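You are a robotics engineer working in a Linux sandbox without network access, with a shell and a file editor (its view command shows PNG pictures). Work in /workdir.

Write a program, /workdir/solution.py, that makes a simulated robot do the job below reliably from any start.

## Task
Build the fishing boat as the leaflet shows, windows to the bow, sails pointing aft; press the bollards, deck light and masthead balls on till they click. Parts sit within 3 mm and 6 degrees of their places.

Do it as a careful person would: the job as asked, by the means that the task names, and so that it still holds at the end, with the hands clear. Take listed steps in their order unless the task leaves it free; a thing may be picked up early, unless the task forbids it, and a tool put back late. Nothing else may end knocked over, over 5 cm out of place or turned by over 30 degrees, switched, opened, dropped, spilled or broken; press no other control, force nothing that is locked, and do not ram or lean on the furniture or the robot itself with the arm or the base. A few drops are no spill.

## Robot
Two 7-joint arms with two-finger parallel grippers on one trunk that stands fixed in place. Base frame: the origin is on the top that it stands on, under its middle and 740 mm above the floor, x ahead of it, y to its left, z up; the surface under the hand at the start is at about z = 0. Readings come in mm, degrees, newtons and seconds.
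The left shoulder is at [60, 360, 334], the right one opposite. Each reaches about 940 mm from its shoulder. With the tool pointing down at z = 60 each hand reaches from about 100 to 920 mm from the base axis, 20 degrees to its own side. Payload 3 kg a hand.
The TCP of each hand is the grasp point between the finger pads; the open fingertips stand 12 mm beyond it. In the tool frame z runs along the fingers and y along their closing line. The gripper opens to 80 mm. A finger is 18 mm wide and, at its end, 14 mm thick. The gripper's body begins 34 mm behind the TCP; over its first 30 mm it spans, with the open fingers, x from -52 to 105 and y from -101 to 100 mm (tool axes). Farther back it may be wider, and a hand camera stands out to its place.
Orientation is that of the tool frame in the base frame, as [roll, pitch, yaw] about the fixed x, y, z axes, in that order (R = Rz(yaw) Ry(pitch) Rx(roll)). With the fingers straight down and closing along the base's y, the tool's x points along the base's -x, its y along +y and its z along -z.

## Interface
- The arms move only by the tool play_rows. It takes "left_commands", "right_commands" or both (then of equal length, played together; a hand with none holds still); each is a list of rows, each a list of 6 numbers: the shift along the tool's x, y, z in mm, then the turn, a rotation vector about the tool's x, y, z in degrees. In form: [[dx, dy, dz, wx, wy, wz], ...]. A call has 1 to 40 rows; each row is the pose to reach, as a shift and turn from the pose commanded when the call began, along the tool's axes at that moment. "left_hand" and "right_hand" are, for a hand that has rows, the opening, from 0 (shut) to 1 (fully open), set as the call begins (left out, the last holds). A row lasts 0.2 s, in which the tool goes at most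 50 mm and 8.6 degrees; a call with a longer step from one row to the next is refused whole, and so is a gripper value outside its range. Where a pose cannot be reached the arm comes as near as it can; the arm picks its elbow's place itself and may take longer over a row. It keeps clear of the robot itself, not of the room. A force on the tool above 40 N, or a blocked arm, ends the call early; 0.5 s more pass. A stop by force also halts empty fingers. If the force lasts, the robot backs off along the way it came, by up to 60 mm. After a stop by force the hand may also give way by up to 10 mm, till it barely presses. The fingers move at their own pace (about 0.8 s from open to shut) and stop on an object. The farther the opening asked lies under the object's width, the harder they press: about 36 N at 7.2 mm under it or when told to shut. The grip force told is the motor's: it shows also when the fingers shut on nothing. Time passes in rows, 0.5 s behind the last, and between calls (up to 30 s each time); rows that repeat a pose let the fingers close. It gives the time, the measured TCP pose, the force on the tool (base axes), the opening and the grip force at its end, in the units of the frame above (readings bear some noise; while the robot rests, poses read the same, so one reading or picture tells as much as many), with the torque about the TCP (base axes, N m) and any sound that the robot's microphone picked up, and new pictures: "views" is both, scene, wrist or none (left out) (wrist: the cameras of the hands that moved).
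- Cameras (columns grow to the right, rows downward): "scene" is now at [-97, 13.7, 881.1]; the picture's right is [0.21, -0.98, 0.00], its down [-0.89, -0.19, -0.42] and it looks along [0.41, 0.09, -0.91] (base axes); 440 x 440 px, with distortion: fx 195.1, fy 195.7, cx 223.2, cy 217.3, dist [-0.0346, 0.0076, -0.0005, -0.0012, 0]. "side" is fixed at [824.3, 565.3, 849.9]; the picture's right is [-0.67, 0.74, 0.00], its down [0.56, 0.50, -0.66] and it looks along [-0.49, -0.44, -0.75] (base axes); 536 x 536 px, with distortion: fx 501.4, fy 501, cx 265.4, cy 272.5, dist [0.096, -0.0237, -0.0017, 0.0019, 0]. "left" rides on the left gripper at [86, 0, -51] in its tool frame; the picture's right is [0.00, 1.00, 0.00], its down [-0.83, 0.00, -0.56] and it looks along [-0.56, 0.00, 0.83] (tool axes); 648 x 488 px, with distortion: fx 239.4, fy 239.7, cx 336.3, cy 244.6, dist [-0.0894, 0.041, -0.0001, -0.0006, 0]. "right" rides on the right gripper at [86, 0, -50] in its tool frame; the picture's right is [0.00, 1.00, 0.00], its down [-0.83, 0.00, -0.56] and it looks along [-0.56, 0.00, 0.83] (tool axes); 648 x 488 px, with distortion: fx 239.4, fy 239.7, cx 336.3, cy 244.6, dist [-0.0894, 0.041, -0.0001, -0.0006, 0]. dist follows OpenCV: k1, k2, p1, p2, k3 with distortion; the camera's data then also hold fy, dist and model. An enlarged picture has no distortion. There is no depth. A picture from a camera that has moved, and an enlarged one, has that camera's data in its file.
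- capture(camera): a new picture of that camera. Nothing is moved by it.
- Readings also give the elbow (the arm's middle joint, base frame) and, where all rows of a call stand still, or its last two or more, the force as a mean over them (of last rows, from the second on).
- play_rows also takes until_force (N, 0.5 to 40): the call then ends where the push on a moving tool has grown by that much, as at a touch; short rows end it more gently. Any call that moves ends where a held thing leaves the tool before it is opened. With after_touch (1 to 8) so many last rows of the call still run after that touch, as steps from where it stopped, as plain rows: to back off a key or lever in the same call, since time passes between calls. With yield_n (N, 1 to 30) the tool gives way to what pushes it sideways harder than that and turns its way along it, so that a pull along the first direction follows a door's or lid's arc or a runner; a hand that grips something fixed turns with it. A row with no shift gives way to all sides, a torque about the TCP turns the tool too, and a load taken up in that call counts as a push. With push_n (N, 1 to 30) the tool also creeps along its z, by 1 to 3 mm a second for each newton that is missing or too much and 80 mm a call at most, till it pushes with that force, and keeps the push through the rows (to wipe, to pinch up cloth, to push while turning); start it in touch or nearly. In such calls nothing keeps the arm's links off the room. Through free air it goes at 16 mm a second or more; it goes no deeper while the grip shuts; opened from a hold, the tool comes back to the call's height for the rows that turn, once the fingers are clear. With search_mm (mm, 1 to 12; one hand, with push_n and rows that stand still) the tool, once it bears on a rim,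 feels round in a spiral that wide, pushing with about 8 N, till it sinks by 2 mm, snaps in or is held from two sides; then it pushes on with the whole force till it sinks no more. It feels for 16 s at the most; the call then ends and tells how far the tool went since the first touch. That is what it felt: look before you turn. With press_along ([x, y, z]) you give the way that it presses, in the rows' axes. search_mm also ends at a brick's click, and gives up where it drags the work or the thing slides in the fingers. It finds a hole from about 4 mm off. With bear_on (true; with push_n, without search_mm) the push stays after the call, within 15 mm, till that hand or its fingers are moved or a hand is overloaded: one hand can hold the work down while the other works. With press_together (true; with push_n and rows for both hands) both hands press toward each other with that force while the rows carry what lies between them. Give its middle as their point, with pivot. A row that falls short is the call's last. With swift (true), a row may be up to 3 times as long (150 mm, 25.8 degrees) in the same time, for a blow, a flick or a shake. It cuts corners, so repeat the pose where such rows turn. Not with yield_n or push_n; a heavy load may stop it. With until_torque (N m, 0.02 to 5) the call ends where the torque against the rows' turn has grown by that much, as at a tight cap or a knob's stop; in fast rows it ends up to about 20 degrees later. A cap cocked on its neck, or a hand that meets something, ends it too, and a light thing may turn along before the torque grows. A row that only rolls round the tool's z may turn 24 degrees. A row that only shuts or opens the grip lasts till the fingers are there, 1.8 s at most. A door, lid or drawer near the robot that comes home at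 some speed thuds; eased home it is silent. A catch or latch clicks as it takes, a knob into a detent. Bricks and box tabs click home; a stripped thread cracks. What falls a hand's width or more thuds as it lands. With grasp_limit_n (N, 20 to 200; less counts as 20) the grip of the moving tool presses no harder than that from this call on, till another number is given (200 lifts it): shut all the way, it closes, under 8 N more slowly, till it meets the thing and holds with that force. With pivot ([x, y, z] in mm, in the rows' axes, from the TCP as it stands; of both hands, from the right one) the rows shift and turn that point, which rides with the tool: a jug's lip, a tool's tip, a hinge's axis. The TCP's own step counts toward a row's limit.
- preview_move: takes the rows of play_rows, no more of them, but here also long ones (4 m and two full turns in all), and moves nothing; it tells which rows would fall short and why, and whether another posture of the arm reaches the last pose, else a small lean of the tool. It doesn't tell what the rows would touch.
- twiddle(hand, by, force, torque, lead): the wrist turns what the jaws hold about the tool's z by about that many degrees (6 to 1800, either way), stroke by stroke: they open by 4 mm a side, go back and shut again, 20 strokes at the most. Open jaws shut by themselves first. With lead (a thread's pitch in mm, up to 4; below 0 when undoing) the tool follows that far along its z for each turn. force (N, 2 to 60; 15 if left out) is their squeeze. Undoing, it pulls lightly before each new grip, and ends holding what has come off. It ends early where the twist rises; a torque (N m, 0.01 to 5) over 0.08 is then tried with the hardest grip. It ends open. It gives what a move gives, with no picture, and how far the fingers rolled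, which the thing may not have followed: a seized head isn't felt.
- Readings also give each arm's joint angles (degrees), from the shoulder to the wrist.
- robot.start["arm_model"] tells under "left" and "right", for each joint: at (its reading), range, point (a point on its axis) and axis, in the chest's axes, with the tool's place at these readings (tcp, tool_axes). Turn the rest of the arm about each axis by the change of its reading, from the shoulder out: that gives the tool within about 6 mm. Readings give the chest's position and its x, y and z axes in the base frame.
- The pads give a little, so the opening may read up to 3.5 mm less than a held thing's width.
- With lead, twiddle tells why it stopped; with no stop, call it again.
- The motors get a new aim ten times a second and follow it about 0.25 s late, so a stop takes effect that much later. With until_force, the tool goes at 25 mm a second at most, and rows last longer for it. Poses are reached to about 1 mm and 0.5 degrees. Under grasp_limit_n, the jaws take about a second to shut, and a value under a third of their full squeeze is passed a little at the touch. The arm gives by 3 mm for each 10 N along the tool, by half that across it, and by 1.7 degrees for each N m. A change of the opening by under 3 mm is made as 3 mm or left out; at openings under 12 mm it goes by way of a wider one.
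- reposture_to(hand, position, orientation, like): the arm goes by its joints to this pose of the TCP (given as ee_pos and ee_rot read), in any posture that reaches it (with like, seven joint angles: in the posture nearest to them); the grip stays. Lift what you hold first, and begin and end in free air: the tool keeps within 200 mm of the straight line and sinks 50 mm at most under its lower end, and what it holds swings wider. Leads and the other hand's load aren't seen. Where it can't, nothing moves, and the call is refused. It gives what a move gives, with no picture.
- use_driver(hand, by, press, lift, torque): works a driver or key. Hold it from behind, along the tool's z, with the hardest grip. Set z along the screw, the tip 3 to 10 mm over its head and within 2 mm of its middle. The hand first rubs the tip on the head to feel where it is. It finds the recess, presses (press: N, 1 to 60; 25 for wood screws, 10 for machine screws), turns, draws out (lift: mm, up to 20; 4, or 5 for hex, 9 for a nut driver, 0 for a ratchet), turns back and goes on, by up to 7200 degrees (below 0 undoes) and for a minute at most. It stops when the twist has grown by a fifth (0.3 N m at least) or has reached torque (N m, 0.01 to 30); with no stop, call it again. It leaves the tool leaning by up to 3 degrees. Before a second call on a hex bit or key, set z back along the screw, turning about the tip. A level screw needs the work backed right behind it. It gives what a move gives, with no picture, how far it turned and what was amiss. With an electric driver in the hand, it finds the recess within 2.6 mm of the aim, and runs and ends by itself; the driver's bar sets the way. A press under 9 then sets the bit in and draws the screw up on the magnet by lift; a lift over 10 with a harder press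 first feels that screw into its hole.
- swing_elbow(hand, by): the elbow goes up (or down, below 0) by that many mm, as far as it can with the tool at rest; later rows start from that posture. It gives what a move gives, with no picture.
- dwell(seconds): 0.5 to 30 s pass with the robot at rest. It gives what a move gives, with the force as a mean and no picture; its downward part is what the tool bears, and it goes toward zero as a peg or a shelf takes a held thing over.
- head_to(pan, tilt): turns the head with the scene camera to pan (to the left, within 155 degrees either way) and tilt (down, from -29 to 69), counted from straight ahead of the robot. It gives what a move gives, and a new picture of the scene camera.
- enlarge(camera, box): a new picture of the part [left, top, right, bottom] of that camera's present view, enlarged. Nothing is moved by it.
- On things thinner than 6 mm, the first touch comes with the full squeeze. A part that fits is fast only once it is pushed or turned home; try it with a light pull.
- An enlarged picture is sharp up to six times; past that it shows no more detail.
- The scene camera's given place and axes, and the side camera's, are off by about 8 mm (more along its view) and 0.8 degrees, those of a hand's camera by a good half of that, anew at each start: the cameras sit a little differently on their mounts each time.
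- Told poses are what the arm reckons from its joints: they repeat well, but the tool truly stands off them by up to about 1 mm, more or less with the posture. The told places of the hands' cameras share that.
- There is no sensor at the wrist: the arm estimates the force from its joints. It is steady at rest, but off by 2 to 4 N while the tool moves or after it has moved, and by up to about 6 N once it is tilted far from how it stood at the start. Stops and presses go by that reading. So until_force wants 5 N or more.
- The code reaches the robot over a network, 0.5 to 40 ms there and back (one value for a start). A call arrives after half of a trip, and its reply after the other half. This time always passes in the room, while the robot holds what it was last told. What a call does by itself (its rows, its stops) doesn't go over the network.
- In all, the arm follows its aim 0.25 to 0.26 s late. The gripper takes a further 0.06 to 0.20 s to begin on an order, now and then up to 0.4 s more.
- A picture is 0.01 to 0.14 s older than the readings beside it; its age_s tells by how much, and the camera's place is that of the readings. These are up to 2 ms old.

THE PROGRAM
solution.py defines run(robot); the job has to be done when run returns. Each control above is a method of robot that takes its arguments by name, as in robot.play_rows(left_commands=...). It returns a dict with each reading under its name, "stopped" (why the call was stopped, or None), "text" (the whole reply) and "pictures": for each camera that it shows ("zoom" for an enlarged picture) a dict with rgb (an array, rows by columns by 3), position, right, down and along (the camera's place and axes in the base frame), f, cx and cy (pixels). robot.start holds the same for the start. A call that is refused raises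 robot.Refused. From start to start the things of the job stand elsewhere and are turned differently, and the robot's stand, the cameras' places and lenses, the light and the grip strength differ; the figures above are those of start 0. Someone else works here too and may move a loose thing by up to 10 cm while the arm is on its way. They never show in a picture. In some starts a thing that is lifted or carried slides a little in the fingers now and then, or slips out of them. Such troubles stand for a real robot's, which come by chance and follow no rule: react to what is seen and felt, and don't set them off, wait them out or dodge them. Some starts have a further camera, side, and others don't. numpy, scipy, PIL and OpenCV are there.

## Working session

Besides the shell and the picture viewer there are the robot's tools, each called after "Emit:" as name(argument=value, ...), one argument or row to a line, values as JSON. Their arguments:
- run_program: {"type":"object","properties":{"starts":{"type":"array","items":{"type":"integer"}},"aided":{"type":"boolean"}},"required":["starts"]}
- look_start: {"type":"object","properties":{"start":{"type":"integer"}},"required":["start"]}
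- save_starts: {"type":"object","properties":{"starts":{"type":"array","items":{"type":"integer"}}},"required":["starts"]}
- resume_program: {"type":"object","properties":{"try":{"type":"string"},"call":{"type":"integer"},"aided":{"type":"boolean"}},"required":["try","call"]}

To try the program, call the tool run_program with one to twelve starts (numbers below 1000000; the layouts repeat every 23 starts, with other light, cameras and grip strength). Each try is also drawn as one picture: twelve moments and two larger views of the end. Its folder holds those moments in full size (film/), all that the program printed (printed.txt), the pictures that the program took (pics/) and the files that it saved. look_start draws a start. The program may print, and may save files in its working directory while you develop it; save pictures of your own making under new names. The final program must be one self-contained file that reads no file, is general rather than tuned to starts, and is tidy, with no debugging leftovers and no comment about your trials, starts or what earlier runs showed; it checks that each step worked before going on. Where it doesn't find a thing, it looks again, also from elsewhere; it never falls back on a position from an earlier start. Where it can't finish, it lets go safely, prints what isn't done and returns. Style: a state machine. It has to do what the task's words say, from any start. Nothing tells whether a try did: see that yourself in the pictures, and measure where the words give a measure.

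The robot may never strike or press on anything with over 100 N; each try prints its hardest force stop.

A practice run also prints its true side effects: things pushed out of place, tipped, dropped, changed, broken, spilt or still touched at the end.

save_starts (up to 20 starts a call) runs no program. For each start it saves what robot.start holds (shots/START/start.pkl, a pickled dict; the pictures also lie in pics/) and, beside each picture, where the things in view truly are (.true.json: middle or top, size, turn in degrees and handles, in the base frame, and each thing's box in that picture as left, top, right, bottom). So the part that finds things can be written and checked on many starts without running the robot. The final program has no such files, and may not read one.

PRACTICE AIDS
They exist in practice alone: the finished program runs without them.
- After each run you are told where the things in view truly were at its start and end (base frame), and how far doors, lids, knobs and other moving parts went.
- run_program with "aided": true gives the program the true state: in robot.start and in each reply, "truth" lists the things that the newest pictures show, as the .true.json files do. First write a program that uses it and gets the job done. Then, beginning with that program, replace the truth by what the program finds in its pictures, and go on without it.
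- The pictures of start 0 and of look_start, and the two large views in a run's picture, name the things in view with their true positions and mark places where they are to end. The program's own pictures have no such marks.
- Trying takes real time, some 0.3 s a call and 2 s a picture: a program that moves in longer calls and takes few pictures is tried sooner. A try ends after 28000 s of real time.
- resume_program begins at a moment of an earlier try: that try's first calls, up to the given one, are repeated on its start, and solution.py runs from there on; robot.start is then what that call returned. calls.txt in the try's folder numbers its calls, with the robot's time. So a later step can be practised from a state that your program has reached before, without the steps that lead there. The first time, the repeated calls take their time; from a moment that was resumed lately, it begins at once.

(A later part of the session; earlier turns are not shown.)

```bash
cd /workdir && cat src/j_builder.py | head -330
```

```text
# ---------------------------------------------------------------- the job

MID_LOOK = 35.0         # an empty hand takes a second look this high over its grip
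LAST_LOOK = 3.0         # a held part gets a last look this high over its peg
TRIAL_PRESS, GENTLE_PRESS, FIRM_PRESS = 9.0, 15.0, 29.0     # N: on a rim, against rubbing, and to make a part click
# Where to feel for a peg, from its measured place: along the camera's view, where that is least sure, and across.
FEELERS = ((0, 0), (1.7, 0), (-1.7, 0), (0, 1.7), (0, -1.7), (3.4, 0), (-3.4, 0), (0, 0))
TOLERANCES = (2.5, 4.0, 5.0)    # how proud (mm), how turned and how tipped (degrees) a fitted part may look
ATTEMPTS = 40           # how often one step may look round, plan or recover


class State(enum.Enum):
    LOOK_ROUND = enum.auto()
    CALIBRATE = enum.auto()
    SEARCH = enum.auto()
    PLAN = enum.auto()
    APPROACH = enum.auto()
    TAKE = enum.auto()
    CARRY = enum.auto()
    SET_ASIDE = enum.auto()
    SIGHT = enum.auto()
    AIM = enum.auto()
    SET_ON = enum.auto()
    PRESS = enum.auto()
    LIFT_OFF = enum.auto()
    LET_GO = enum.auto()
    PUSH_HOME = enum.auto()
    CHECK = enum.auto()
    RECOVER = enum.auto()
    GIVE_UP = enum.auto()
    FINISH = enum.auto()
    DONE = enum.auto()


class Builder:
    """The state machine. Each state is a method that returns the next state."""

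    def __init__(self, robot):
        self.world = World(robot.start)
        self.hands = {arm: Hand(robot, self.world, arm) for arm in self.world.arms}
        self.planner = Planner(self.world)
        self.scout = Scout(robot, self.world)
        self.scout.measure_table(self.scout.head_view(robot.start["pictures"]["scene"]), 250)
        self.uncalibrated = list(self.hands.values())
        self.todo = list(STEPS)
        self.cramped = None         # the parts to be set aside ahead of their turn, with the tries left for each
        self.attempts = 0           # at the present step
        self.feelers = []           # the offsets that are left to try for its peg
        self.setbacks = 0           # how often the held part's way had to be planned anew
        self.rejected = False       # the step's part is on the boat, but has to be taken and set on again
        self.pushes = 0             # how often the fingertips have pressed on it
        self.felt = False           # they have felt how high it stands
        self.trouble = None         # the latest thing that went wrong
        self.hints = []             # where lost parts may well be: (point, how far round it)
        self.overview = None        # the head's picture of the table
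        self.transfer = None        # the plan for the part in work
        self.hand = None            # the hand that carries it out
        self.views = []             # close views of the part before it is gripped
        self.seat = None            # where the part is to end, as last measured

    def run(self, state=State.LOOK_ROUND):
        while state is not State.DONE:
            if state in (State.LOOK_ROUND, State.PLAN, State.RECOVER):
                self.attempts += 1
                state = state if self.attempts <= ATTEMPTS else State.GIVE_UP
            try:
                state = getattr(self, state.name.lower())()
            except Trouble as trouble:
                self.trouble, state = trouble, State.RECOVER

    @property
    def step(self):
        return self.todo[0]

    @property
    def part(self):
        return self.transfer.part

    def can_rest(self, hand, rest):
        return hand.stands_at(rest) or self.world.arm_room(hand.arm, rest, hand.arm.spheres, [hand.load])[0] > -LEEWAY

    def park(self, hand, posture=None):
        for rest in self.planner.rests(hand.arm) if posture is None else [posture]:
            if self.can_rest(hand, rest):
                return hand.travel(rest)
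        raise Blocked(f"no place to park the {hand.name} arm")

    def go(self, reach, idle):
        """Parks the other arm and travels to the reach, which is not tried again if that fails."""
        hand, other = self.hands[reach.arm], self.hands[self.world.other(reach.arm)]
        try:
            if not self.can_rest(other, idle):
                self.park(hand)
            self.park(other, idle)
            hand.travel(reach.posture)
        except Blocked:
            self.world.refused[reach.arm].append(reach.posture)
            raise
        return hand

    def go_best(self, find_reach, hands=None):
        """Sends the hand with the cheapest reach there; returns that hand, or None if neither has a reach."""
        options = []
        for hand in hands or [hand for hand in self.hands.values() if not hand.load]:
            for idle in self.planner.idles(hand.arm):
                reach = find_reach(hand.arm, idle)
                if reach:
                    options.append((reach.cost + self.planner.parking(hand.arm, idle), reach, idle))
                    break
        return self.go(*min(options, key=lambda option: option[0])[1:]) if options else None

    def go_and_look(self, point, distance, hands=None, **how):
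        return self.go_best(lambda arm, idle: self.planner.viewpoint(arm, point, distance, idle=idle, **how), hands)

    def look_round(self):
        """With the arms out of the way, the head finds the hull, the rack and the leaflet."""
        for hand in self.hands.values():
            self.park(hand)
        self.overview = self.scout.head_zoom()
        if not self.scout.find_furniture(self.overview):
            raise Trouble("the hull, the rack or the leaflet is not to be seen")
        self.scout.measure_table(self.overview, 250)
        self.world.unknown = min(self.world.unknown, 110.0)
        return State.CALIBRATE if self.uncalibrated else State.SEARCH

    def calibrate(self):
        """One hand learns how its camera sits, from three views of the hull."""
        hand, hull = self.uncalibrated[0], self.world.hull.pose
        middle = carry(hull, DECK * UP)
        hull_views, finger_views = [], []
        for side in ((-1, 0), (0.4, -hand.arm.side), (0.4, hand.arm.side)):
            if self.go_and_look(middle, 240, [hand], slants=(20, 10), side=side, skip=[self.world.hull]):
                hull_views.append(self.scout.wide(hand))
                finger_views.append(hand.look(hand.pose[:3, 3], 62))
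        hull = calibrate(hand, hull, hull_views, finger_views) if len(hull_views) > 1 else None
        if hull is None:
            raise Trouble(f"the {hand.name} camera's pictures of the hull don't agree")
        if len(self.uncalibrated) == len(self.hands):
            self.scout.realign(self.overview, hull)
        self.uncalibrated.remove(hand)
        self.scout.scan(hand)
        if self.uncalibrated:
            return State.CALIBRATE
        self.scout.note_bare(self.overview)
        return State.SEARCH

    def search(self):
        """Looks at one more piece of the table, till every part has been found."""
        if all(part.pose is not None for part in self.world.parts.values()):
            if self.world.unknown:
                self.scout.map_clutter()
            self.hints = []
            return State.PLAN
        spots = [(point, 25.0) for point, radius in self.scout.spots(self.overview) if radius < 65 and not self.hints]
        target = self.scout.next_target([*self.hints, *spots, (self.world.hull.pose[:3, 3], 300.0)])
        if target is None:
            self.scout.start_over()
            self.attempts += ATTEMPTS // 4
            raise Trouble("a part is nowhere to be seen")
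        hand = self.go_and_look(target, 350)
        if hand and not self.scout.scan(hand):
            return State.LOOK_ROUND
        return State.SEARCH

    def miss(self, part, point, reach):
        """Notes that a part has to be looked for round a point."""
        part.local = part.parent = None
        self.rejected, self.pushes, self.felt = False, 0, False
        self.scout.lost |= {step for step in self.todo if self.world.parts[step] is part}
        self.hints.append((point, reach))
        self.scout.start_over()
        return State.SEARCH

    def next_transfer(self):
        """What brings the job on: saving a part from being boxed in, the step itself, or making the step possible."""
        planner, parts, bare = self.planner, self.world.parts, self.scout.cells[self.scout.bare]
        if self.cramped is None:
            self.cramped = {parts[step]: 4 for step in self.todo[1:] if planner.boxed_in(self.todo, step, bare)}
        for step in self.todo[1:]:
            transfer = self.cramped.get(parts[step]) and planner.staging(self.todo, step, bare)
            if transfer:
                self.cramped[parts[step]] -= 1
                return transfer
        part = parts[self.step]
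        transfer = planner.transfer(part, planner.seats(self.step))
        for step in sorted(self.todo, key=lambda step: gap(parts[step].pose, part.pose)):
            if not transfer and not step.racked and gap(parts[step].pose, part.pose) < 150:
                transfer = planner.staging(self.todo, step, bare)
        return transfer

    def plan(self):
        if not self.todo:
            return State.FINISH
        if self.hand and self.hand.load:
            self.transfer.place = None
            self.setbacks += 1
            return State.CARRY
        if self.world.parts[self.step].parent is self.world.hull and not self.rejected:
            return State.CHECK
        self.transfer = self.next_transfer()
        if not self.transfer:
            self.world.forget_refusals()
            self.attempts += ATTEMPTS // 4
            raise Trouble(f"no way to bring the {self.step.name} to its place")
        self.hand = self.hands[self.transfer.pick.arm]
        return State.APPROACH

    def approach(self):
        """Goes to where the part is expected, and makes sure that it still lies there."""
        hand, part, transfer, hold = self.hand, self.part, self.transfer, self.transfer.hold
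        planned = transfer.pick.pose @ inverse(hold["stance"])
        self.go(transfer.pick, transfer.idle)
        hand.release(hold["opening"])
        if not self.scout.scan(hand):
            return State.LOOK_ROUND
        if part.pose is not None and gap(part.pose, planned) > 15:
            return State.SEARCH
        view = part.pose is not None and self.scout.find_again(hand, part)
        if not view:
            return self.miss(part, planned[:3, 3], 100.0)
        found = aligned(part.kind, part.pose, planned)
        room = self.planner.hand_room((found @ hold["stance"])[None], APPROACH, hold["opening"], [part])[0]
        if gap(found, planned) > 6 or angle(found, planned) > 8 or room <= -LEEWAY:
            return State.SEARCH
        part.put(found, part.parent)
        self.views = [view]
        return State.TAKE

    def take(self):
        """Comes down round the part in two stages, measuring it at each, then grips and lifts it."""
        hand, part, hold = self.hand, self.part, self.transfer.hold
        pose, parent, top = part.pose, part.parent, hand.pose[2, 3]
        hand.dive()
        for height, pace in ((MID_LOOK, 12), (0.0, 5)):
            if not hand.glide(shifted(pose @ hold["stance"], height * UP), pace, until_force=10):
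                self.world.refused[hand.arm].append(self.transfer.pick.posture)
                raise Blocked("the fingers didn't get round the part")
            self.views.append(self.scout.close_view(hand, part))
            pose = self.scout.triangulate(self.views, part, pose)
            if pose is None:
                raise Trouble("the part is not where it was")
        if not hand.grasp(part, pose, hold):
            hand.release(hold["opening"])
            raise Trouble("the grip missed the part")
        if not hand.withdraw(**({"until_force": 14} if parent else {})):
            hand.way_out = top
            hand.glide(pose @ hand.grip, 5, until_force=10)
            hand.let_go(hold["opening"], pose, parent)
            raise Blocked("the part didn't come free")
        self.setbacks = 0
        return State.CARRY

    def replan_place(self, choices):
        """Finds a new way to put the part down, as it now sits in the fingers."""
        transfer = self.transfer
        transfer.hold["grip"] = self.hand.grip
        idles = [transfer.idle, *self.planner.idles(self.hand.arm)]
        for targets in choices:
            for drop, idle in itertools.product((0, 2, 4, 8, 12) if targets.aside else (0, 2, 4), idles):
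                place = self.planner.placing(self.hand.arm, self.part, transfer.hold, targets.raised(drop), idle)
                if place:
                    transfer.targets, transfer.place, transfer.idle = targets.raised(drop), place, idle
                    return
        self.world.forget_refusals()
        raise Trouble("no way to put the part down")

    def free_spots(self):
        return self.planner.free_spots(self.part, self.scout.cells[self.scout.bare])

    def carry(self):
        """Brings the held part over its target, and looks how it sits in the fingers.

        A part that has twice failed to go on is rather set aside, to be gripped anew.
        """
        transfer = self.transfer
        if transfer.place is None:
            seats, spots = self.planner.seats(self.step), self.free_spots()
            anew = self.setbacks > 1 and not self.step.racked
            self.replan_place([spots] if transfer.targets.aside else [spots, seats] if anew else [seats, spots])
        self.go(transfer.place, transfer.idle)
        self.scout.measure_grip(self.hand)
        if self.has_slid():
            return State.PLAN
        self.feelers = list(FEELERS)
        return State.SET_ASIDE if transfer.targets.aside else State.SIGHT

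    def has_slid(self):
        """Whether the part sits so differently in the fingers that the plan no longer holds."""
        transfer, grip, index = self.transfer, self.hand.grip, self.transfer.place.index
        room = self.planner.hand_room(transfer.targets.poses[[index]] @ grip, transfer.targets.heights[index],
                                      transfer.hold["width"] + RELEASE_PLAY, [self.part])[0]
        return room <= -LEEWAY or gap(transfer.hold["grip"], grip) > 6 or angle(transfer.hold["grip"], grip) > 7

    def set_aside(self):
        """Lowers the part on to the table, to take it anew from there."""
        hand, part, transfer = self.hand, self.part, self.transfer
        rest = transfer.targets.poses[transfer.place.index]
        hand.dive()
        hand.glide(shifted(rest, 7 * UP) @ hand.grip, 5, until_force=8)
        hand.glide(shifted(rest, -1 * UP) @ hand.grip, 1.5, until_force=6)
        if gap(part.pose, rest) > 6:
            raise Trouble("something lies where the part was to be set down")
        hand.let_go(transfer.hold["width"] + RELEASE_PLAY, rest)
        self.scout.tumbled.add(part.kind)
        self.cramped.pop(part, None)
        return State.PLAN

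    def sight(self):
        """Measures the seat from above. A ball would hide its masthead, so the hand draws back from that."""
        hand, top = self.hand, self.hand.pose[2, 3]
        if self.step.kind is BALL:
            hand.glide(hand.pose @ frame(18 * CAMERA_MOUNT[:3, 1]), 10, until_force=10)
        wide = self.scout.wide(hand)
        if self.scout.track(wide, self.world.hull) is False:
            return State.LOOK_ROUND
        self.seat = self.scout.measure_seat(hand, self.step, wide)
        hand.way_out = top
        return State.AIM

    def seated_tool(self, height):
        """The tool's pose with the held part that high over its seat."""
        return aligned(self.part.kind, self.seat, self.part.pose) @ frame(height * UP) @ self.hand.grip

    def height(self):
        """How high the held part is over its seat."""
        return (inverse(self.seat) @ self.part.pose)[2, 3]

    def last_height(self):
        """How high over its seat the held part is to be let go."""
```

```bash
cd /workdir && cat src/j_builder.py | tail -n +331; sed -n 44,112p src/g_plan.py
```

```text
        target = self.transfer.targets.poses[self.transfer.place.index]
        return max(target[2, 3] - self.seat[2, 3], 0) + 0.6

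    def aim(self):
        """Brings the held part close over its peg, looking again at how it sits in the fingers."""
        hand, across = self.hand, self.hand.pose[:3, 1]
        feeler = np.dot(self.feelers.pop(0), [np.cross(across, UP), across])
        for _ in range(3):
            if not hand.glide(shifted(self.seated_tool(self.step.slide + LAST_LOOK), feeler), 8, until_force=14):
                self.world.refused[hand.arm].append(self.transfer.place.posture)
                raise Blocked(f"something is in the way over the {self.step.name}'s place")
            self.scout.measure_grip(hand)
            if self.has_slid():
                hand.withdraw()
                return State.PLAN
            if gap(hand.pose, shifted(self.seated_tool(self.height()), feeler)) < 0.7:
                break
        hand.tare()
        return State.PRESS if self.step.kind.clicks else State.SET_ON

    def sink(self, height, pace):
        """Goes down along the peg till the held part is that high over its seat, or meets something."""
        self.hand.glide(shifted(self.hand.pose, (height - self.height()) * self.seat[:3, 2]), pace, until_force=7)

    def bear_down(self, force, travel):
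        """Presses on the held part, and looks whether it has given way in the fingers instead."""
        self.hand.press(force, travel)
        if not self.hand.clicked:
            self.scout.measure_grip(self.hand, pressed=True)

    def lower(self, height, pace):
        """Brings the held part down to that height, pressing gently where it rubs; tells whether it got there."""
        for _ in range(4):
            self.sink(height, pace)
            stop = self.height()
            if stop > height + 1:
                self.bear_down(GENTLE_PRESS, min(stop - height, 5))
            if self.height() < height + 1 or self.height() > stop - 3:
                break
        return self.height() < height + 2.5

    def set_on(self):
        """Slides the part down its peg, slowly at first."""
        end = self.last_height()
        if self.lower(max(self.step.slide - 4.5, end), 1.5) and (self.lower(end, 4) or self.height() < end + 10):
            return State.LET_GO
        return State.LIFT_OFF

    def press(self):
        """Presses the held part on: lightly till it is past the rim of its peg, and only then firmly."""
        self.sink(self.last_height() + 1, 1.5)
        for force, depth in ((TRIAL_PRESS if self.feelers else FIRM_PRESS, 2.5), (FIRM_PRESS, 4)):
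            self.bear_down(force, self.height() + 1.2)
            if self.hand.clicked:
                break
            if self.height() > self.step.slide - depth:
                return State.LIFT_OFF
        return State.LET_GO

    def lift_off(self):
        """The part has met the rim of its peg: lifts it, to try a little to the side."""
        self.hand.withdraw()
        if not self.feelers:
            raise Trouble(f"the {self.step.name} doesn't go on")
        return State.SIGHT

    def let_go(self):
        seat = aligned(self.part.kind, self.seat, self.world.hull.pose)
        self.rejected, self.pushes, self.felt = False, 0, False
        self.hand.let_go(self.transfer.hold["width"] + RELEASE_PLAY, seat, self.world.hull)
        return State.CHECK

    def push_home(self):
        """Presses the part on with the shut fingertips, which also feel how high it stands."""
        part = self.part
        self.pushes += 1
        hand = self.go_best(lambda arm, idle: self.planner.prod(arm, part, idle))
        if hand:
            self.hand = hand
            hand.release(0)
            self.scout.track(self.scout.wide(hand), self.world.hull)
            hand.dive()
            hand.clicked = False
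            top, tip = part.shape.high * UP, FINGERTIP * UP
            hand.glide(shifted(hand.pose, carry(part.pose, top + 5 * UP) - carry(hand.pose, tip)), 5, until_force=7)
            hand.tare()
            hand.press(FIRM_PRESS if part.kind.clicks else GENTLE_PRESS, 13)
            if part.kind.clicks:
                part.put(shifted(part.pose, (carry(hand.pose, tip) - carry(part.pose, top)) * UP), self.world.hull)
                self.felt = True
            hand.withdraw()
        return State.CHECK

    def faults(self):
        """How far the step's part stands proud of its seat, and by how much it is turned and tipped."""
        local, period = self.part.local, self.part.kind.period
        return np.array([local[2, 3] - self.step.seat[2], period and abs(wrap(yaw_of(local), period)), lean_of(local)])

    def look_from_abeam(self, part, distance):
        """Takes a free hand to where its camera sees a part on the boat from the side; returns the view, or None."""
        hull = self.world.hull.pose
        side = hull[:2, 1] * np.sign(part.local[1, 3].round(-1) or -hull[:2, 1] @ hull[:2, 3])
        hand = self.go_and_look(carry(part.pose, part.shape.middle), distance, slants=(40, 30, 50, 20), side=side,
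                                skip=[part])
        if hand:
            self.scout.track(self.scout.wide(hand), self.world.hull)
            return self.scout.close_view(hand, part, 14)
        return None

    def inspect(self):
        """Measures the part on the boat, from a second side if one picture leaves doubt; tells whether it is there."""
        step, part = self.step, self.part
        views = [self.scout.close_view(self.hand, part, 14)]
        sighting = self.scout.measure_fitted(views, step, self.world.seat(step))
        if step.kind.clicks and sighting.cover > 0.4:
            return True
        unsure = step.kind.windows and facing(views, step.kind, part.pose) < 0.3
        if unsure or not sighting.credible or (self.faults() > TOLERANCES).any():
            view = self.look_from_abeam(part, 200)
            sighting = self.scout.measure_fitted([*views, view], step, self.world.seat(step)) if view else sighting
        return sighting.cover > 0.25 and (step.kind.clicks or sighting.share > 0.3)

    def check(self):
        """A part is in place once it has clicked, or is seen or felt there. Else it is pressed, retaken or sought."""
        step, part = self.step, self.part
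        if not (step.kind.clicks and self.hand.clicked):
            if not (self.faults()[0] > -3.5 if self.felt else self.inspect()):
                return self.miss(part, part.pose[:3, 3], 150.0)
            proud, turned, tipped = self.faults() > TOLERANCES
            if self.pushes < 2 and (proud or tipped or step.kind.clicks):
                return State.PUSH_HOME
            if turned or tipped or self.faults()[0] > (2.5 if self.felt else 5):
                self.rejected = True
                return State.PLAN
        part.local = frame(step.seat, yaw_of(part.local))
        self.todo.pop(0)
        self.attempts = 0
        self.world.forget_refusals()
        return State.PLAN

    def free_hands(self):
        """Gets the hands into free air, noting a part that has slipped out."""
        if isinstance(self.trouble, Slipped) and self.trouble.hand.load:
            hand = self.trouble.hand
            self.scout.tumbled.add(hand.load.kind)
            self.miss(hand.load, hand.pose[:3, 3], 80.0)
            hand.load = None
        for hand in self.hands.values():
            hand.withdraw()

    def recover(self):
        """Picks the job up from what is known."""
        self.free_hands()
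        return State.LOOK_ROUND if self.uncalibrated else State.SEARCH

    def give_up(self):
        """Puts down what is held: on a free spot if it can, else on what lies under the hand."""
        hand = self.hand
        with contextlib.suppress(Trouble):
            self.free_hands()
            if hand and hand.load:
                self.replan_place([self.free_spots()])
                self.go(self.transfer.place, self.transfer.idle)
                self.set_aside()
        with contextlib.suppress(Trouble):
            if hand and hand.load:
                hand.dive()
                hand.glide(shifted(hand.pose, -hand.pose[2, 3] * UP), 12, until_force=8)
                hand.let_go(hand.opening + RELEASE_PLAY, hand.load.pose)
        print(f"Not done: {', '.join(step.name for step in self.todo)} ({self.trouble}).")
        return State.FINISH

    def finish(self):
        for hand in self.hands.values():
            with contextlib.suppress(Trouble):
                self.park(hand)
        return State.DONE


def run(robot):
    Builder(robot).run()
    part: Thing
    targets: Targets
    cost: float
    hold: np.void           # a PICK
    pick: Reach
    place: Reach
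    idle: np.ndarray        # the other arm's posture meanwhile


def likenesses(kind):
    """The turns that leave a part looking the same."""
    return np.array([frame(yaw=yaw) for yaw in np.arange(0, 360, kind.period or 15)])


def aligned(kind, pose, like):
    """The pose, turned about its own z as near to `like` as leaves the part looking the same."""
    turn = inverse(pose) @ like
    yaw = math.degrees(math.atan2(turn[1, 0] - turn[0, 1], turn[0, 0] + turn[1, 1]))
    return pose @ frame(yaw=kind.period * round(yaw / kind.period) if kind.period else yaw)


def raised(poses, heights):
    out = poses.copy()
    out[:, 2, 3] += heights
    return out


def slant(poses):
    """How far from straight down the fingers point."""
    return np.degrees(np.arccos(np.clip(-poses[..., 2, 2], -1, 1)))


def awkwardness(arm, q):
    tight = np.maximum(25 - np.minimum(q - arm.low, arm.high - q), 0)
    return (np.sum(tight ** 2, -1) / 200 + np.maximum(60 - q[..., 3], 0) / 6
            + np.abs(q[..., 2]) / 45 + np.abs(q[..., 4]) / 70 + 3 * (np.abs(q[..., 4]) > 90))


def pad_overlaps(grips, length, heights):
    """Along how many mm of a side's height the pads bear; the grips are in that side's axes."""
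    reach, overlaps = max(length / 2 - 2, 0), []
    for inwards in (-3, 0, 3) if length else (0,):
        along = np.clip(grips[:, 0, 3:] + inwards, -reach, reach)
        points = np.stack(np.broadcast_arrays(along, 0, np.arange(*heights, 0.5)), -1) - grips[:, None, :3, 3]
        x, _, z = np.moveaxis(points @ grips[:, :3, :3], -1, 0)
        overlaps.append(0.5 * np.sum((np.abs(x) < 8) & (z > -4.5) & (z < 10.5), 1))
    return np.max(overlaps, 0)


def level_sides(part):
    """The sides across which the fingers can close level: (the part's like pose, side, the tool's yaw)."""
    found = {}
    for turn, side, flip in itertools.product(likenesses(part.kind), part.kind.sides, (0, 180)):
        x, y, z = (part.pose @ turn @ side[0])[:3, 1]
        yaw = math.degrees(math.atan2(-x, y)) + flip
        if abs(z) < 0.1:
            found.setdefault(round(yaw / 5) % 72, (part.pose @ turn, side, yaw))
    return list(found.values())


def picks(kind, like, side, yaw, options):
    """The picks by one side of a part, raised where the hand would meet what the part rests on.

    options: rows of (tilt, height, offset, roll, skew, shift). With the last three, the fingers push the part into
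    line as they shut.
    """
    axes, width, length, heights = side
    tilt, height, offset, roll, skew, shift = options.T
    none = np.zeros(len(options))
```

```bash
cd /workdir && cat > dev/q1.py <<'E'
import sys; A0=sys.argv[1:]; sys.argv=['x']; exec(open('/workdir/dev/p2.py').read().split("if __name__=='__main__'")[0])
n,name=A0[:2]
b=load(n); W=b.world
while name not in b.step.name:
    W.parts[b.step].put(W.hull.pose@frame(b.step.seat),W.hull); b.todo.pop(0)
part=W.parts[b.step]; P=b.planner
_print('part',part.pose[:3,3].round(),yaw_of(part.pose),'hull',W.hull.pose[:3,3].round(),yaw_of(W.hull.pose), 'clutter',[(c.shape.low.round(),c.shape.high.round(),c.pose[:3,3].round()) for c in W.clutter])
T=P.seats(b.step)
for g in P.square_picks(part):
    for arm in W.arms:
        for idle in P.idles(arm)[:2]:
            pick=P.reach(arm,g['tool'],g['cost'],P.lift(part),[part],idle)
            pl=None
            if pick: pl=P.placing(arm,part,g[pick.index].copy(),T,idle,pick.posture)
            if pick or pl: _print(arm.name,'grip',g['grip'][0][:3,3].round(),'dir',g['grip'][0][:3,2].round(2),'cost',g['cost'].min().round(1),'pick',pick and round(pick.cost,1),'place',pl and round(pl.cost,1)); break
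E
python3 dev/q1.py 23_7 "orange sail" | head -60
```

```text
part [249. 347.  12.] -102.88177262318645 hull [277.  38.   0.] -87.74899759940575 clutter [(array([-108., -538.,    0.]), array([  18., -482.,  110.]), array([0., 0., 0.])), (array([ 622., -388.,    0.]), array([ 688., -322.,   99.]), array([0., 0., 0.])), (array([ 652., -498.,    0.]), array([ 728., -432.,  110.]), array([0., 0., 0.]))]
```

```bash
cd /workdir && cat >> dev/q1.py <<'E'
_print('groups',len(P.square_picks(part)))
found=np.concatenate([picks(part.kind, like, side, yaw, grid(TILTS, part.kind.holds, span(0.3 * side[2] - 4, 8), [0], [0], [0])) for like, side, yaw in level_sides(part)])
found=found[found['sound']]
room=P.hand_room(found['tool'],P.lift(part),found['opening'])
o=np.argsort(-room)[:12]
for k in o: _print(found['grip'][k][:3,3].round(),found['grip'][k][:3,2].round(2),found['tool'][k][:3,2].round(2),room[k].round(1))
g=P.square_picks(part)
for gg in g:
    arm=W.arms[1]
    idx,q=arm.postures(gg['tool'])
    if len(q): _print(gg['grip'][0][:3,3].round(),gg['grip'][0][:3,2].round(2),len(q),W.arm_room(arm,q,arm.bulk,[part],P.idles(arm)[0]).max().round(1), arm.slack(q).max().round())
    else: _print(gg['grip'][0][:3,3].round(),gg['grip'][0][:3,2].round(2),'noIK')
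E
python3 dev/q1.py 23_7 "orange sail" | tail -n +2 | head -70; ls runs/023_start7/pics | head -3
```

```text
groups 0
[-4. -0. 84.] [ 0.9  0.  -0.5] [-0.2 -0.9 -0.5] -0.5
[-4. -0. 78.] [ 0.9  0.  -0.5] [-0.2 -0.9 -0.5] -0.5
[-3. -0. 85.] [ 0.8  0.  -0.6] [-0.2 -0.8 -0.6] -4.4
[-3. -0. 79.] [ 0.8  0.  -0.6] [-0.2 -0.8 -0.6] -4.4
[-4. -0. 83.] [ 1.   0.  -0.3] [-0.2 -0.9 -0.3] -6.6
[-3. -0. 85.] [ 0.6  0.  -0.8] [-0.1 -0.6 -0.8] -7.9
[-3. -0. 79.] [ 0.6  0.  -0.8] [-0.1 -0.6 -0.8] -7.9
[-4. -0. 78.] [ 0.9  0.  -0.5] [-0.2 -0.9 -0.5] -10.0
[-4. -0. 84.] [ 0.9  0.  -0.5] [-0.2 -0.9 -0.5] -10.0
[-2. -0. 86.] [ 0.5  0.  -0.9] [-0.1 -0.5 -0.9] -11.7
[-2. -0. 86.] [ 0.5  0.  -0.9] [-0.1 -0.5 -0.9] -11.7
[-2. -0. 80.] [ 0.5  0.  -0.9] [-0.1 -0.5 -0.9] -12.0
000_left.json
000_left.png
000_right.json
```

```bash
cd /workdir && head -c 900 dev/t_table.py; echo; echo ------; head -c 1500 dev/t_touch.py; echo -----; cat > dev/q2.py <<'E'
import json,glob,math
for s in range(23):
    f=sorted(glob.glob(f'/workdir/shots/{s}/pics/*scene.true.json'))[0]
    T=json.load(open(f)); T=T if isinstance(T,list) else T.get('things',T)
    out=[]
    for t in T:
        c=t.get('centre') or t.get('middle') or t.get('top')
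        r=min(math.hypot(c[0]-60,c[1]-360*k) for k in (1,-1))
        if r<150: out.append('%s r=%.0f (%d,%d) yaw %s tilt %s'%(t['name'],r,c[0],c[1],t.get('yaw'),t.get('tilt')))
    if out: print(s,'; '.join(out))
E
python3 dev/q2.py
```

```text
from geo import *
import pickle
out=[]
X,Y=np.meshgrid(np.arange(1000,-350,-5),np.arange(950,-950,-5),indexing='ij')
for s in range(23):
    d=pickle.load(open(f'/workdir/shots/{s}/start.pkl','rb'))
    v=View(d['pictures']['scene'])
    px=v.project(np.stack([X,Y,0*X],-1).reshape(-1,3)).reshape(*X.shape,2)
    im=cv2.remap(v.rgb[:,:,::-1],px.astype(np.float32),None,cv2.INTER_LINEAR)
    for y in (-600,0,600): cv2.line(im,((950-y)//5,0),((950-y)//5,999),(0,0,255),1)
    for x in (0,600): cv2.line(im,(0,(1000-x)//5),(999,(1000-x)//5),(0,0,255),1)
    cv2.putText(im,str(s),(5,260),0,.8,(0,0,0),2)
    out.append(im)
mont(out,'/workdir/v/a.png',5)

------
exec(open('/workdir/dev/p2.py').read().split("if __name__=='__main__':\n    only")[0])
rng=np.random.default_rng(0)
def touches(b,part,n=60000):
    W=b.world; top=carry(part.pose,part.shape.corners)[:,2].max(); mid=carry(part.pose,part.shape.middle)
    o=np.c_[rng.uniform(0,360,n),rng.uniform(-35,65,n),rng.uniform(-30,30,n),rng.choice([0,80,80,80],n),rng.uniform(-2,2,(n,2))]
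    R=Rotation.from_euler('z',o[:,:1],degrees=True).as_matrix()@FINGERS_DOWN@Rotation.from_euler('YX',o[:,1:3],degrees=True).as_matrix()
    pts=np.concatenate([FINGER.corners+[0,0,0]])[None]+np.outer(o[:,3]/2,[0,1,0])[:,None]
    w=np.einsum('nij,nkj->nki',R,pts); low=w[np.arange(n),w[...,2].argmin(1)]
    P=np.tile(np.eye(4),(n,1,1)); P[:,:3,:3]=R; P[:,:3,3]=np.c_[mid[:2]+o[:,4:],np.full(n,top)]-low
    room=b.planner.hand_room(P,40,o[:,3],[part]); ok=room>-LEEWAY
    return o[ok],P[ok],room[ok]
for run,name in (('23_9','mast collar'),('23_3','green side lamp'),('23_4','deck light')):
    b=load(run); W=b.world; step=next(s for s in STEPS if s.name==name); part=W.parts[step]
    for when in ('now','turn'):
        with (b.planner.ahead(b.todo,step) if when=='turn' else contextlib.nullcontext()):
            o,P,room=touches(b,part); _print(run,when,len(o),'hand poses')
            for arm in W.arms:
                best=None
                for idle in b.planner.idles(arm):
                    for k in range(0,min(len(o),1200),300):
                        r=b.planner.reach(arm,P[k:k+300],crowding(roo-----
3 green side lamp r=124 (176,403) yaw -78.0 tilt 0
4 deck light r=108 (166,-383) yaw -143.0 tilt 90
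6 green side lamp r=130 (190,363) yaw 37.0 tilt 0
7 green side lamp r=130 (156,272) yaw -146.0 tilt 0
9 mast collar r=111 (171,358) yaw -156.0 tilt 0
10 cabin roof r=130 (90,-233) yaw 14.0 tilt 0
12 teal fish load r=140 (173,-277) yaw -47.0 tilt 0
14 mast collar r=147 (117,225) yaw -17.0 tilt 0
21 cabin roof r=142 (188,-298) yaw -132.0 tilt 0
```

```bash
cd /workdir && cat src/h_hand.py && cat dev/tail.py | head -70
```

```text
# ---------------------------------------------------------------- moving and looking

NARROWEST_VIEW = 36.0       # the radius that an enlarged picture covers at least
STANDSTILL = [[0.0] * 6]
PRESS_STEP = 1.4            # adds about 3 N against something hard


class Trouble(Exception):
    """Something did not go as planned."""


class Blocked(Trouble):
    """A move could not be planned, was refused, or did not arrive."""


class Slipped(Trouble):
    """The held part has left the fingers."""

    def __init__(self, hand):
        super().__init__(f"a part slipped out of the {hand.name} hand")
        self.hand = hand


class Hand:
    """One arm with its gripper and camera. Every reply of the robot keeps the world's postures up to date."""

    def __init__(self, robot, world, arm):
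        self.robot, self.world, self.arm, self.name = robot, world, arm, arm.name
        self.correction = np.eye(4)     # from the camera's pose as told to its true one
        self.green = TABLE_GREEN        # the table's colour in its latest pictures
        self.load = None                # the part held
        self.grip = None                # the tool's pose in that part's axes
        self.held_width = 0.0           # the opening just after it was gripped
        self.clicked = False            # whether a click was heard since
        self.way_out = -np.inf          # while the fingers are among things: the height to go straight back to
        self.idle_force = np.zeros(3)   # what the force reads with nothing touched
        self.note(robot.start)
        self.mount = inverse(self.pose) @ View(robot.start["pictures"][self.name]).told
        self.lens = robot.start["pictures"][self.name]

    def note(self, reply):
        self.force = np.array(reply[f"{self.name}_ft_force"], float)
        self.clicked |= any(word in str(reply.get("heard")) for word in ("snap", "click"))
        turn = Rotation.from_euler("xyz", reply[f"{self.name}_ee_rot"], degrees=True)
        self.stand(frame(reply[f"{self.name}_ee_pos"], rotation=turn.as_matrix()))
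        self.world.postures[self.arm] = np.array(reply[f"{self.name}_joint angles"], float)
        self.world.openings[self.arm] = float(reply[f"{self.name}_grip_width"])
        if self.load and self.opening < self.held_width - 3.5:
            raise Slipped(self)
        return reply

    def stand(self, pose):
        self.pose = pose
        if self.load:
            self.load.put(pose @ inverse(self.grip))

    @property
    def opening(self):
        return self.world.openings[self.arm]

    def call(self, control, **arguments):
        try:
            return getattr(self.robot, control)(**arguments)
        except self.robot.Refused as refusal:
            raise Blocked(str(refusal)) from refusal

    def spheres(self):
        """The arm with what it holds."""
        points = carry(inverse(self.grip), self.load.shape.surface(16)) if self.load else []
        held = np.array([(TOOL, point, 1, 0, 5, 0) for point in points], SPHERE)
        return np.concatenate([self.arm.opened(self.opening), held])

    def stands_at(self, posture):
        return np.abs(posture - self.world.postures[self.arm]).max() < 5 and gap(self.pose, self.arm.tool(posture)) < 2

    def travel(self, posture):
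        """Goes to a posture along a route that keeps clear of the world, and by another where the robot refuses."""
        if self.stands_at(posture):
            return
        for _ in range(4):
            route = Router(self.world, self.arm, posture, self.spheres(), [self.load]).find()
            if route is None:
                break
            if all(self.swing(goal) for goal in route):
                return
        raise Blocked(f"no free way for the {self.name} arm")

    def swing(self, goal):
        """Goes straight in the joints, by stages; tells whether the robot took them all."""
        start = self.world.postures[self.arm]
        line = np.linspace(start, goal, 2 + int(np.abs(goal - start)[:6].max() / 12.5))[1:]
        while len(line):
            stages = dict.fromkeys(min(stage, len(line) - 1) for stage in (3, 1, 5))
            taken = next((stage for stage in stages if self.reposture(line[stage])), None)
            if taken is None and not self.creep(line[0]):
                self.world.refused[self.arm].append(line[0])
                return False
            line = line[(taken or 0) + 1:]
        return True

    def creep(self, q):
        """Follows the tool's path to a posture near by in rows, which may come closer to the robot's own body."""
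        start = self.world.postures[self.arm]
        count = 1 + int(np.abs(q - start) @ np.maximum(LEVERS / 30, 0.125))
        rows = [six_of(inverse(self.arm.tool(start)) @ self.arm.tool(stop)).tolist()
                for stop in np.linspace(start, q, min(count, 40) + 1)[1:]]
        self.play(rows, until_force=15)
        return gap(self.pose, self.arm.tool(q)) < 4

    def reposture(self, q):
        """Goes to a posture near by; tells whether the robot took it."""
        pose, before = self.arm.tool(q), self.world.postures[self.arm]
        orientation = Rotation.from_matrix(pose[:3, :3]).as_euler("xyz", degrees=True)
        try:
            reply = self.robot.reposture_to(hand=self.name, position=pose[:3, 3].tolist(),
                                            orientation=orientation.tolist(), like=q.tolist())
        except self.robot.Refused:
            return False
        self.world.trails[self.arm] = [*self.world.trails[self.arm][-5:], before]
        self.note(reply)
        if gap(self.pose, pose) > 8:
            self.world.refused[self.arm].append(q)
            raise Blocked(f"the {self.name} arm stopped on its way: {reply['stopped']}")
        return True

    def rows(self, goal, step):
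        way = inverse(self.pose) @ goal
        whole = np.r_[way[:3, 3], spin_of(way)]
        count = math.ceil(max(np.linalg.norm(whole[:3]) / step, np.linalg.norm(whole[3:]) / 6, 1))
        return np.linspace(0, whole, min(count, 40) + 1)[1:].tolist()

    def play(self, rows, opening=None, **options):
        options[f"{self.name}_commands"] = rows
        if opening is not None:
            options[f"{self.name}_hand"] = float(np.clip(opening / 80, 0, 1))
        return self.note(self.call("play_rows", **options))

    def glide(self, goal, step=20.0, opening=None, **options):
        """Goes in a straight line, `step` mm a row; tells whether it arrived."""
        self.play(self.rows(goal, step), opening, **options)
        return gap(self.pose, goal) < 2

    def dive(self):
        """Notes the height from which it is going down among things."""
        self.way_out = self.pose[2, 3]

    def grasp(self, part, pose, hold):
        """Shuts the fingers on a part that lies at that pose; tells whether they hold something of its width."""
        astray = six_of(inverse(pose @ hold["stance"]) @ self.pose)
        self.play(STANDSTILL, 0)
        if not -4.5 < self.opening - hold["width"] < 3:
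            return False
        self.grip = hold["grip"] @ nudge(astray * [1, 0, 1, 0, 1, 0])
        self.load, self.held_width, self.clicked = part, self.opening, False
        self.stand(self.pose)
        return True

    def release(self, opening):
        self.load = None
        self.play(STANDSTILL, opening)

    def let_go(self, opening, pose, parent=None):
        """Leaves the held part at that pose, and goes straight up to the height that it came from."""
        self.load.put(pose, parent)
        self.release(opening)
        self.withdraw()

    def withdraw(self, **options):
        """Goes straight up out from among things; tells whether it got there."""
        rise, self.way_out = max(self.way_out - self.pose[2, 3], 0), -np.inf
        return rise < 1 or self.glide(shifted(self.pose, rise * UP), 12, **options)

    def tare(self):
        """Notes what the force reads after a free move downwards."""
        self.idle_force = self.force

    def jog(self, shift):
        self.play([[*(shift @ self.pose[:3, :3]), 0.0, 0.0, 0.0]])

    def press(self, force, travel):
        """Pushes down by small steps till it hears a click, reaches that force or has sunk that far; then eases off.

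        It gives way to the sideways force that comes from the arm's bending.
        """
        start = aim = self.pose[2, 3]
        for _ in range(26):
            push = self.force - self.idle_force
            if self.clicked or push[2] > force or start - self.pose[2, 3] > travel:
                break
            self.jog([*(0.15 * push[:2]), -PRESS_STEP])
            aim -= PRESS_STEP
        self.jog(0.8 * max(self.pose[2, 3] - aim, 0) * UP)

    def look(self, points=None, margin=0.0):
        """A picture: the camera's whole view, or the part of it that shows base-frame points with a margin."""
        if points is None:
            picture = self.call("capture", camera=self.name)["pictures"][self.name]
        else:
            whole, points = View(self.lens), np.atleast_2d(points)
            whole.pose = self.pose @ self.mount @ self.correction
            ways = circle(1, 0, count=4) @ whole.pose[:3, :3].T
            pixels = whole.project(np.r_[(points[:, None] + margin * ways).reshape(-1, 3),
                                         points.mean(0) + NARROWEST_VIEW * ways])
            size = whole.size * np.clip(np.max(np.ptp(pixels, axis=0) / whole.size), 1 / 6, 1)
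            corner = np.clip((pixels.min(0) + pixels.max(0) - size) / 2, 0, whole.size - size)
            box = np.r_[corner, corner + size].round().astype(int).tolist()
            picture = self.call("enlarge", camera=self.name, box=box)["pictures"]["zoom"]
        view = View(picture, self.correction)
        view.tool = view.told @ inverse(self.mount)
        view.robot = [(PALM, view.tool), self.world.beads(self.arm, False), self.world.beads(self.world.other(self.arm)),
                      *((FINGER, view.tool @ pose) for pose in finger_poses(self.opening))]
        self.stand(view.tool)
        return view.balance(self.green)

# ======== development harness
import pickle, time, traceback, json, sys
np.set_printoptions(precision=1,suppress=True,linewidth=220)
OPT=dict(stop=None)
_print=print
LOG=None
def print(*a,**k):
    if LOG is None: _print(*a,**k)
    else: _print(*a,file=LOG); LOG.flush()
NOTES=[]
class Rec:
    def __init__(s,robot):
        s._r=robot; s.Refused=robot.Refused; s.start=robot.start; s.n=0; s.t=robot.start['time']; s.truth=robot.start.get('truth')
        s.f=open('calls.pkl','wb') if not hasattr(type(robot),'offline') else None
        s._dump('start',{},robot.start)
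    def _dump(s,name,k,r):
        if s.f is None: return
        if isinstance(r,dict):
            r=dict(r); r['pictures']={c:{a:b for a,b in p.items() if a!='rgb'} for c,p in r.get('pictures',{}).items()}
        pickle.dump((s.n,name,k,r),s.f); s.f.flush()
    def __getattr__(s,name):
        fn=getattr(s._r,name)
        def call(**k):
            s.n+=1
            try: r=fn(**k)
            except s.Refused as e:
                s._dump(name,k,str(e)); print(f'   [{s.n}] REFUSED',name,e); raise
            s._dump(name,k,r); s.t=r.get('time',s.t)
            if r.get('truth'): s.truth=r['truth']
            if name=='play_rows':
                h='left' if 'left_commands' in k else 'right'
                o={a:b for a,b in k.items() if not a.endswith('commands')}; rows=k[h+'_commands']
                extra=[l for l in r['text'].split('\n') if not l.startswith(('left_','right_','time','chest','head pan','left joints','right joints','stops so far'))]
                print(f'   [{s.n}] {h[0]} rows{len(rows)}',np.array(rows[-1]),' '.join(f'{a}={np.round(b,2)}' for a,b in o.items()),'->',r[h+'_ee_pos'],'F',r[h+'_ft_force'],'w',r[h+'_grip_width'],r[h+'_grip_force'],' '.join(extra)[:330])
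            elif r.get('stopped'): print(f'   [{s.n}] STOPPED',name,r['stopped'])
            return r
        return call
REC=None
def say(*a): print(f'[{REC.n}]',*a)
def pp(P): return 'None' if P is None else '(%.2f %.2f %.2f | yaw %.1f lean %.1f)'%(*P[:3,3],yaw_of(P),lean_of(P))
def kname(k):
    return next((s.name for s in STEPS if s.kind is k),None) or {id(HULL):'hull',id(RACK):'rack',id(LEAFLET):'leaflet'}.get(id(k),'?')
def spy(owner,name,show):
    fn=owner[name] if isinstance(owner,dict) else getattr(owner,name)
    def w(*a,**k):
        t0=time.process_time(); r=fn(*a,**k); m=show(r,*a,**k)
        if m: say(f'  {name}:',m,'%.1fs'%(time.process_time()-t0))
        return r
    if isinstance(owner,dict): owner[name]=w
    else: setattr(owner,name,w)
G=globals()
def sg(r): return f'{kname(r.kind)} {pp(r.pose)} cover {r.cover:.2f} share {r.share:.2f}'
spy(G,'examine',lambda r,*a,**k:sg(r) if r.cover>0 else None)
spy(G,'ringed',lambda r,*a:f'{r:.2f}')
spy(G,'settle',lambda r,*a,**k:sg(r) if r.kind in(HULL,RACK,LEAFLET) else None)
spy(G,'calibrate',lambda r,h,*a:f'{h.name} {pp(r)} corr {np.round(h.correction[:3,3],2).tolist()} {np.round(spin_of(h.correction),2).tolist()} mount {np.round(h.mount[:3,3],2).tolist()}')
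spy(Router,'find',lambda r,s:f'{s.arm.name} '+('NONE' if r is None else f'{len(r)} legs p{s.patience:.1f} to {np.round(s.ends[1])} tcp {np.round(s.tools[1][:3,3])}'))
def find_route(*a): return Router(*a).find()
spy(Scout,'track',lambda r,s,v,t:None if r is None else f'{kname(t.kind)} {r} {pp(t.pose)}')
spy(Scout,'identify',lambda r,s,h,p,rad:f'{p} r{rad:.0f} '+('' if r else 'STRANGER'))
spy(Scout,'next_target',lambda r,s,*a:f'{r} missing {[k.name for k,p in s.world.parts.items() if p.pose is None]}')
def tr(r):
    if r is None: return 'NONE'
    g=r.hold['grip']; return f'{"ASIDE "+kname(r.part.kind)+" " if r.targets.aside else ""}{r.pick.arm.name} cost {r.cost:.1f} (pick {r.pick.cost:.1f} place {r.place.cost:.1f}) w{r.hold["width"]:.0f}/{r.hold["opening"]:.0f} grip {g[:3,3]}{(six_of(inverse(g)@r.hold["stance"]).round().astype(int).tolist()) if r.targets.aside else ""} tilt {slant(g):.0f} slant {slant(r.pick.pose):.0f}/{slant(r.place.pose):.0f} q {np.round(r.pick.posture)} -> {np.round(r.place.posture)} z {r.place.pose[2,3]:.0f} idle {r.idle[0]:.0f}'
spy(Planner,'transfer',lambda r,*a,**k:tr(r))
_tri=Scout.triangulate
def _t(views,part,pose):
    r=_tri(views,part,pose); say('  triangulate:',len(views),pp(r),'' if r is None else np.round((inverse(views[-1].tool)@r)[:3,3],2).tolist()); return r
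Scout.triangulate=staticmethod(_t)
```

```bash
cd /workdir && sed -n 70,140p dev/tail.py | cut -c1-260; grep -l preview_move dev/*.py; grep -h -A3 -m2 "preview" runs/024_start9/log.txt runs/025_start9/log.txt | cut -c1-400 | head
```

```text
Scout.triangulate=staticmethod(_t)
spy(Hand,'creep',lambda r,h,q:f'{r} q {np.round(h.world.postures[h.arm])} for {np.round(q)}')
spy(Scout,'find_again',lambda r,s,h,p:pp(p.pose))
_mg=Scout.measure_grip
def _m(s,h,**k):
    g=h.grip; t0=time.process_time(); r=_mg(s,h,**k); P=h.load.pose; Q=h.pose@inverse(g); pads=(h.pose@PAD_MIDDLE)[:3,3]; y=h.pose[:3,1]; x=unit(np.cross(y,UP)); A=np.c_[x,y,np.cross(x,y)]
    d=P@inverse(Q); G['MG']=six=np.r_[(carry(d,pads)-pads)@A,spin_of(d)@A]
    say('  measure_grip:',np.round(six,1).tolist(),'share',' '.join('%.2f'%f[1] for f in r or []),'part',pp(P),'%.1fs'%(time.process_time()-t0)); return r
Scout.measure_grip=_m
spy(Scout,'measure_seat',lambda r,s,*a:f'{pp(r)} hull {pp(s.world.hull.pose)}')
spy(Scout,'measure_fitted',lambda r,s,h,st,*a:f'{len(h)} cover {r.cover:.2f} share {r.share:.2f} off {np.round(s.world.parts[st].local[:3,3]-st.seat,2).tolist()} {np.round(spin_of(s.world.parts[st].local),1).tolist()}')
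def snapshot(b):
    W=b.world; names={id(p):s.name for s,p in W.parts.items()}; names.update({id(W.hull):'hull',id(W.rack):'rack',id(W.leaflet):'leaflet'})
    L=lambda P:None if P is None else np.asarray(P).tolist()
    return dict(things={names[id(t)]:(L(t.local),names.get(id(t.parent))) for t in [W.hull,W.rack,W.leaflet,*W.parts.values()]},table=L(W.table),clutter=[L(c.shape.solids[0]) for c in W.clutter],
        hands={h.name:dict(correction=L(h.correction),mount=L(h.mount),green=L(h.green),q=L(W.postures[h.arm]),grip=L(h.grip),load=names.get(id(h.load))) for h in b.hands.values()},strangers=[(L(p),float(r)) for p,r in b.scout.strangers],head=L(b.scout.head_co
        done=[s.name for s in STEPS if s not in getattr(b,'todo',STEPS)],call=REC.n)
def restore(W,d):
    by={s.name:p for s,p in W.parts.items()}; by.update(hull=W.hull,rack=W.rack,leaflet=W.leaflet)
    for n,(P,par) in d['things'].items(): by[n].local=None if P is None else np.array(P); by[n].parent=by.get(par)
    W.table=np.array(d['table']); W.clutter=[fixture([np.array(c)]) for c in d['clutter']]; W.unknown=0.0
    return by
EV=None
def state_of(b):
    W=b.world; d=snapshot(b); d.pop('bare'); d['open']={a.name:W.openings[a] for a in W.arms}; d['hand']=b.hand and b.hand.name; d['step']=b.todo[0].name if b.todo else None
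    d['tumbled']=[kname(k) for k in b.scout.tumbled]
    if b.transfer: d['planned']=b.transfer.hold['grip'].copy(); d['part']=next(s.name for s,p in W.parts.items() if p is b.transfer.part)
    return d
_look=Hand.look
def look(h,*a,**k):
    v=_look(h,*a,**k); v.call=REC.n
    if EV: pickle.dump(dict(what='look',by=h.name,state=G.get('STATE'),green=v.green,caller=[f.name for f in traceback.extract_stack(limit=6)],**state_of(B)),EV); EV.flush()
    return v
Hand.look=look
def watch_states():
    for st in State:
        if st is State.DONE: continue
        def make(name,fn):
            def w(b):
                step=b.todo[0].name if getattr(b,'todo',None) else ''
                say('==',name,step,'t=%.0f'%REC.t); G['STATE']=name
                if name=='plan' and REC.f:
                    open('snaps.jsonl','a').write(json.dumps(snapshot(b))+'\n')
                    if not getattr(b,'shown',0):
                        b.shown=1
                        for s,p in b.world.parts.items(): print('     ',s.name,pp(p.pose))
                        print('      table',b.world.table.ravel(),'clutter',[(c.shape.low,c.shape.high) for c in b.world.clutter])
                if OPT['stop'] and OPT['stop'](name,step): return State.DONE
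                try: return fn(b)
                except Trouble as e: say('BLOCKED',e); NOTES.append(f'[{REC.n}] {name}: {e}'[:110]); raise
            return w
        setattr(Builder,st.name.lower(),make(st.name.lower(),getattr(Builder,st.name.lower())))
watch_states()
def run(robot):
    global REC,LOG,EV
    REC=Rec(robot); t0=time.time()
    if REC.f: LOG=open('log.txt','w'); EV=open('events.pkl','wb')
    b=G['B']=Builder(REC)
    try:
        if OPT.get('resume'):
            d=OPT['resume']; by=restore(b.world,d); REC.n=d['call']
            for h in b.hands.values():
                e=d['hands'][h.name]; h.correction,h.mount,h.green=(np.array(e[k]) for k in('correction','mount','green'))
                if e['load']: h.load,h.grip=by[e['load']],np.array(e['grip'])
            b.scout.strangers=[(np.array(p),r) for p,r in d['strangers']]; b.scout.head_correction=np.array(d['head']); b.uncalibrated=[]; b.scout.bare=np.unpackbits(np.frombuffer(bytes.fromhex(d['bare']),np.uint8))[:len(b.scout.bare)]>0; b.overview=b.scout.he
            b.todo=[s for s in STEPS if s.name not in d['done']]
            b.run(State.PLAN)
        else: b.run()
    except Exception:
        if hasattr(type(robot),'offline'): raise
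        print(traceback.format_exc()); NOTES.append('CRASH '+traceback.format_exc()[-300:])
dev/dry2.py
dev/probe.py
dev/x3.py
dev/x6.pygrep: runs/024_start9/log.txt: No such file or directory
grep: runs/025_start9/log.txt: No such file or directory
```

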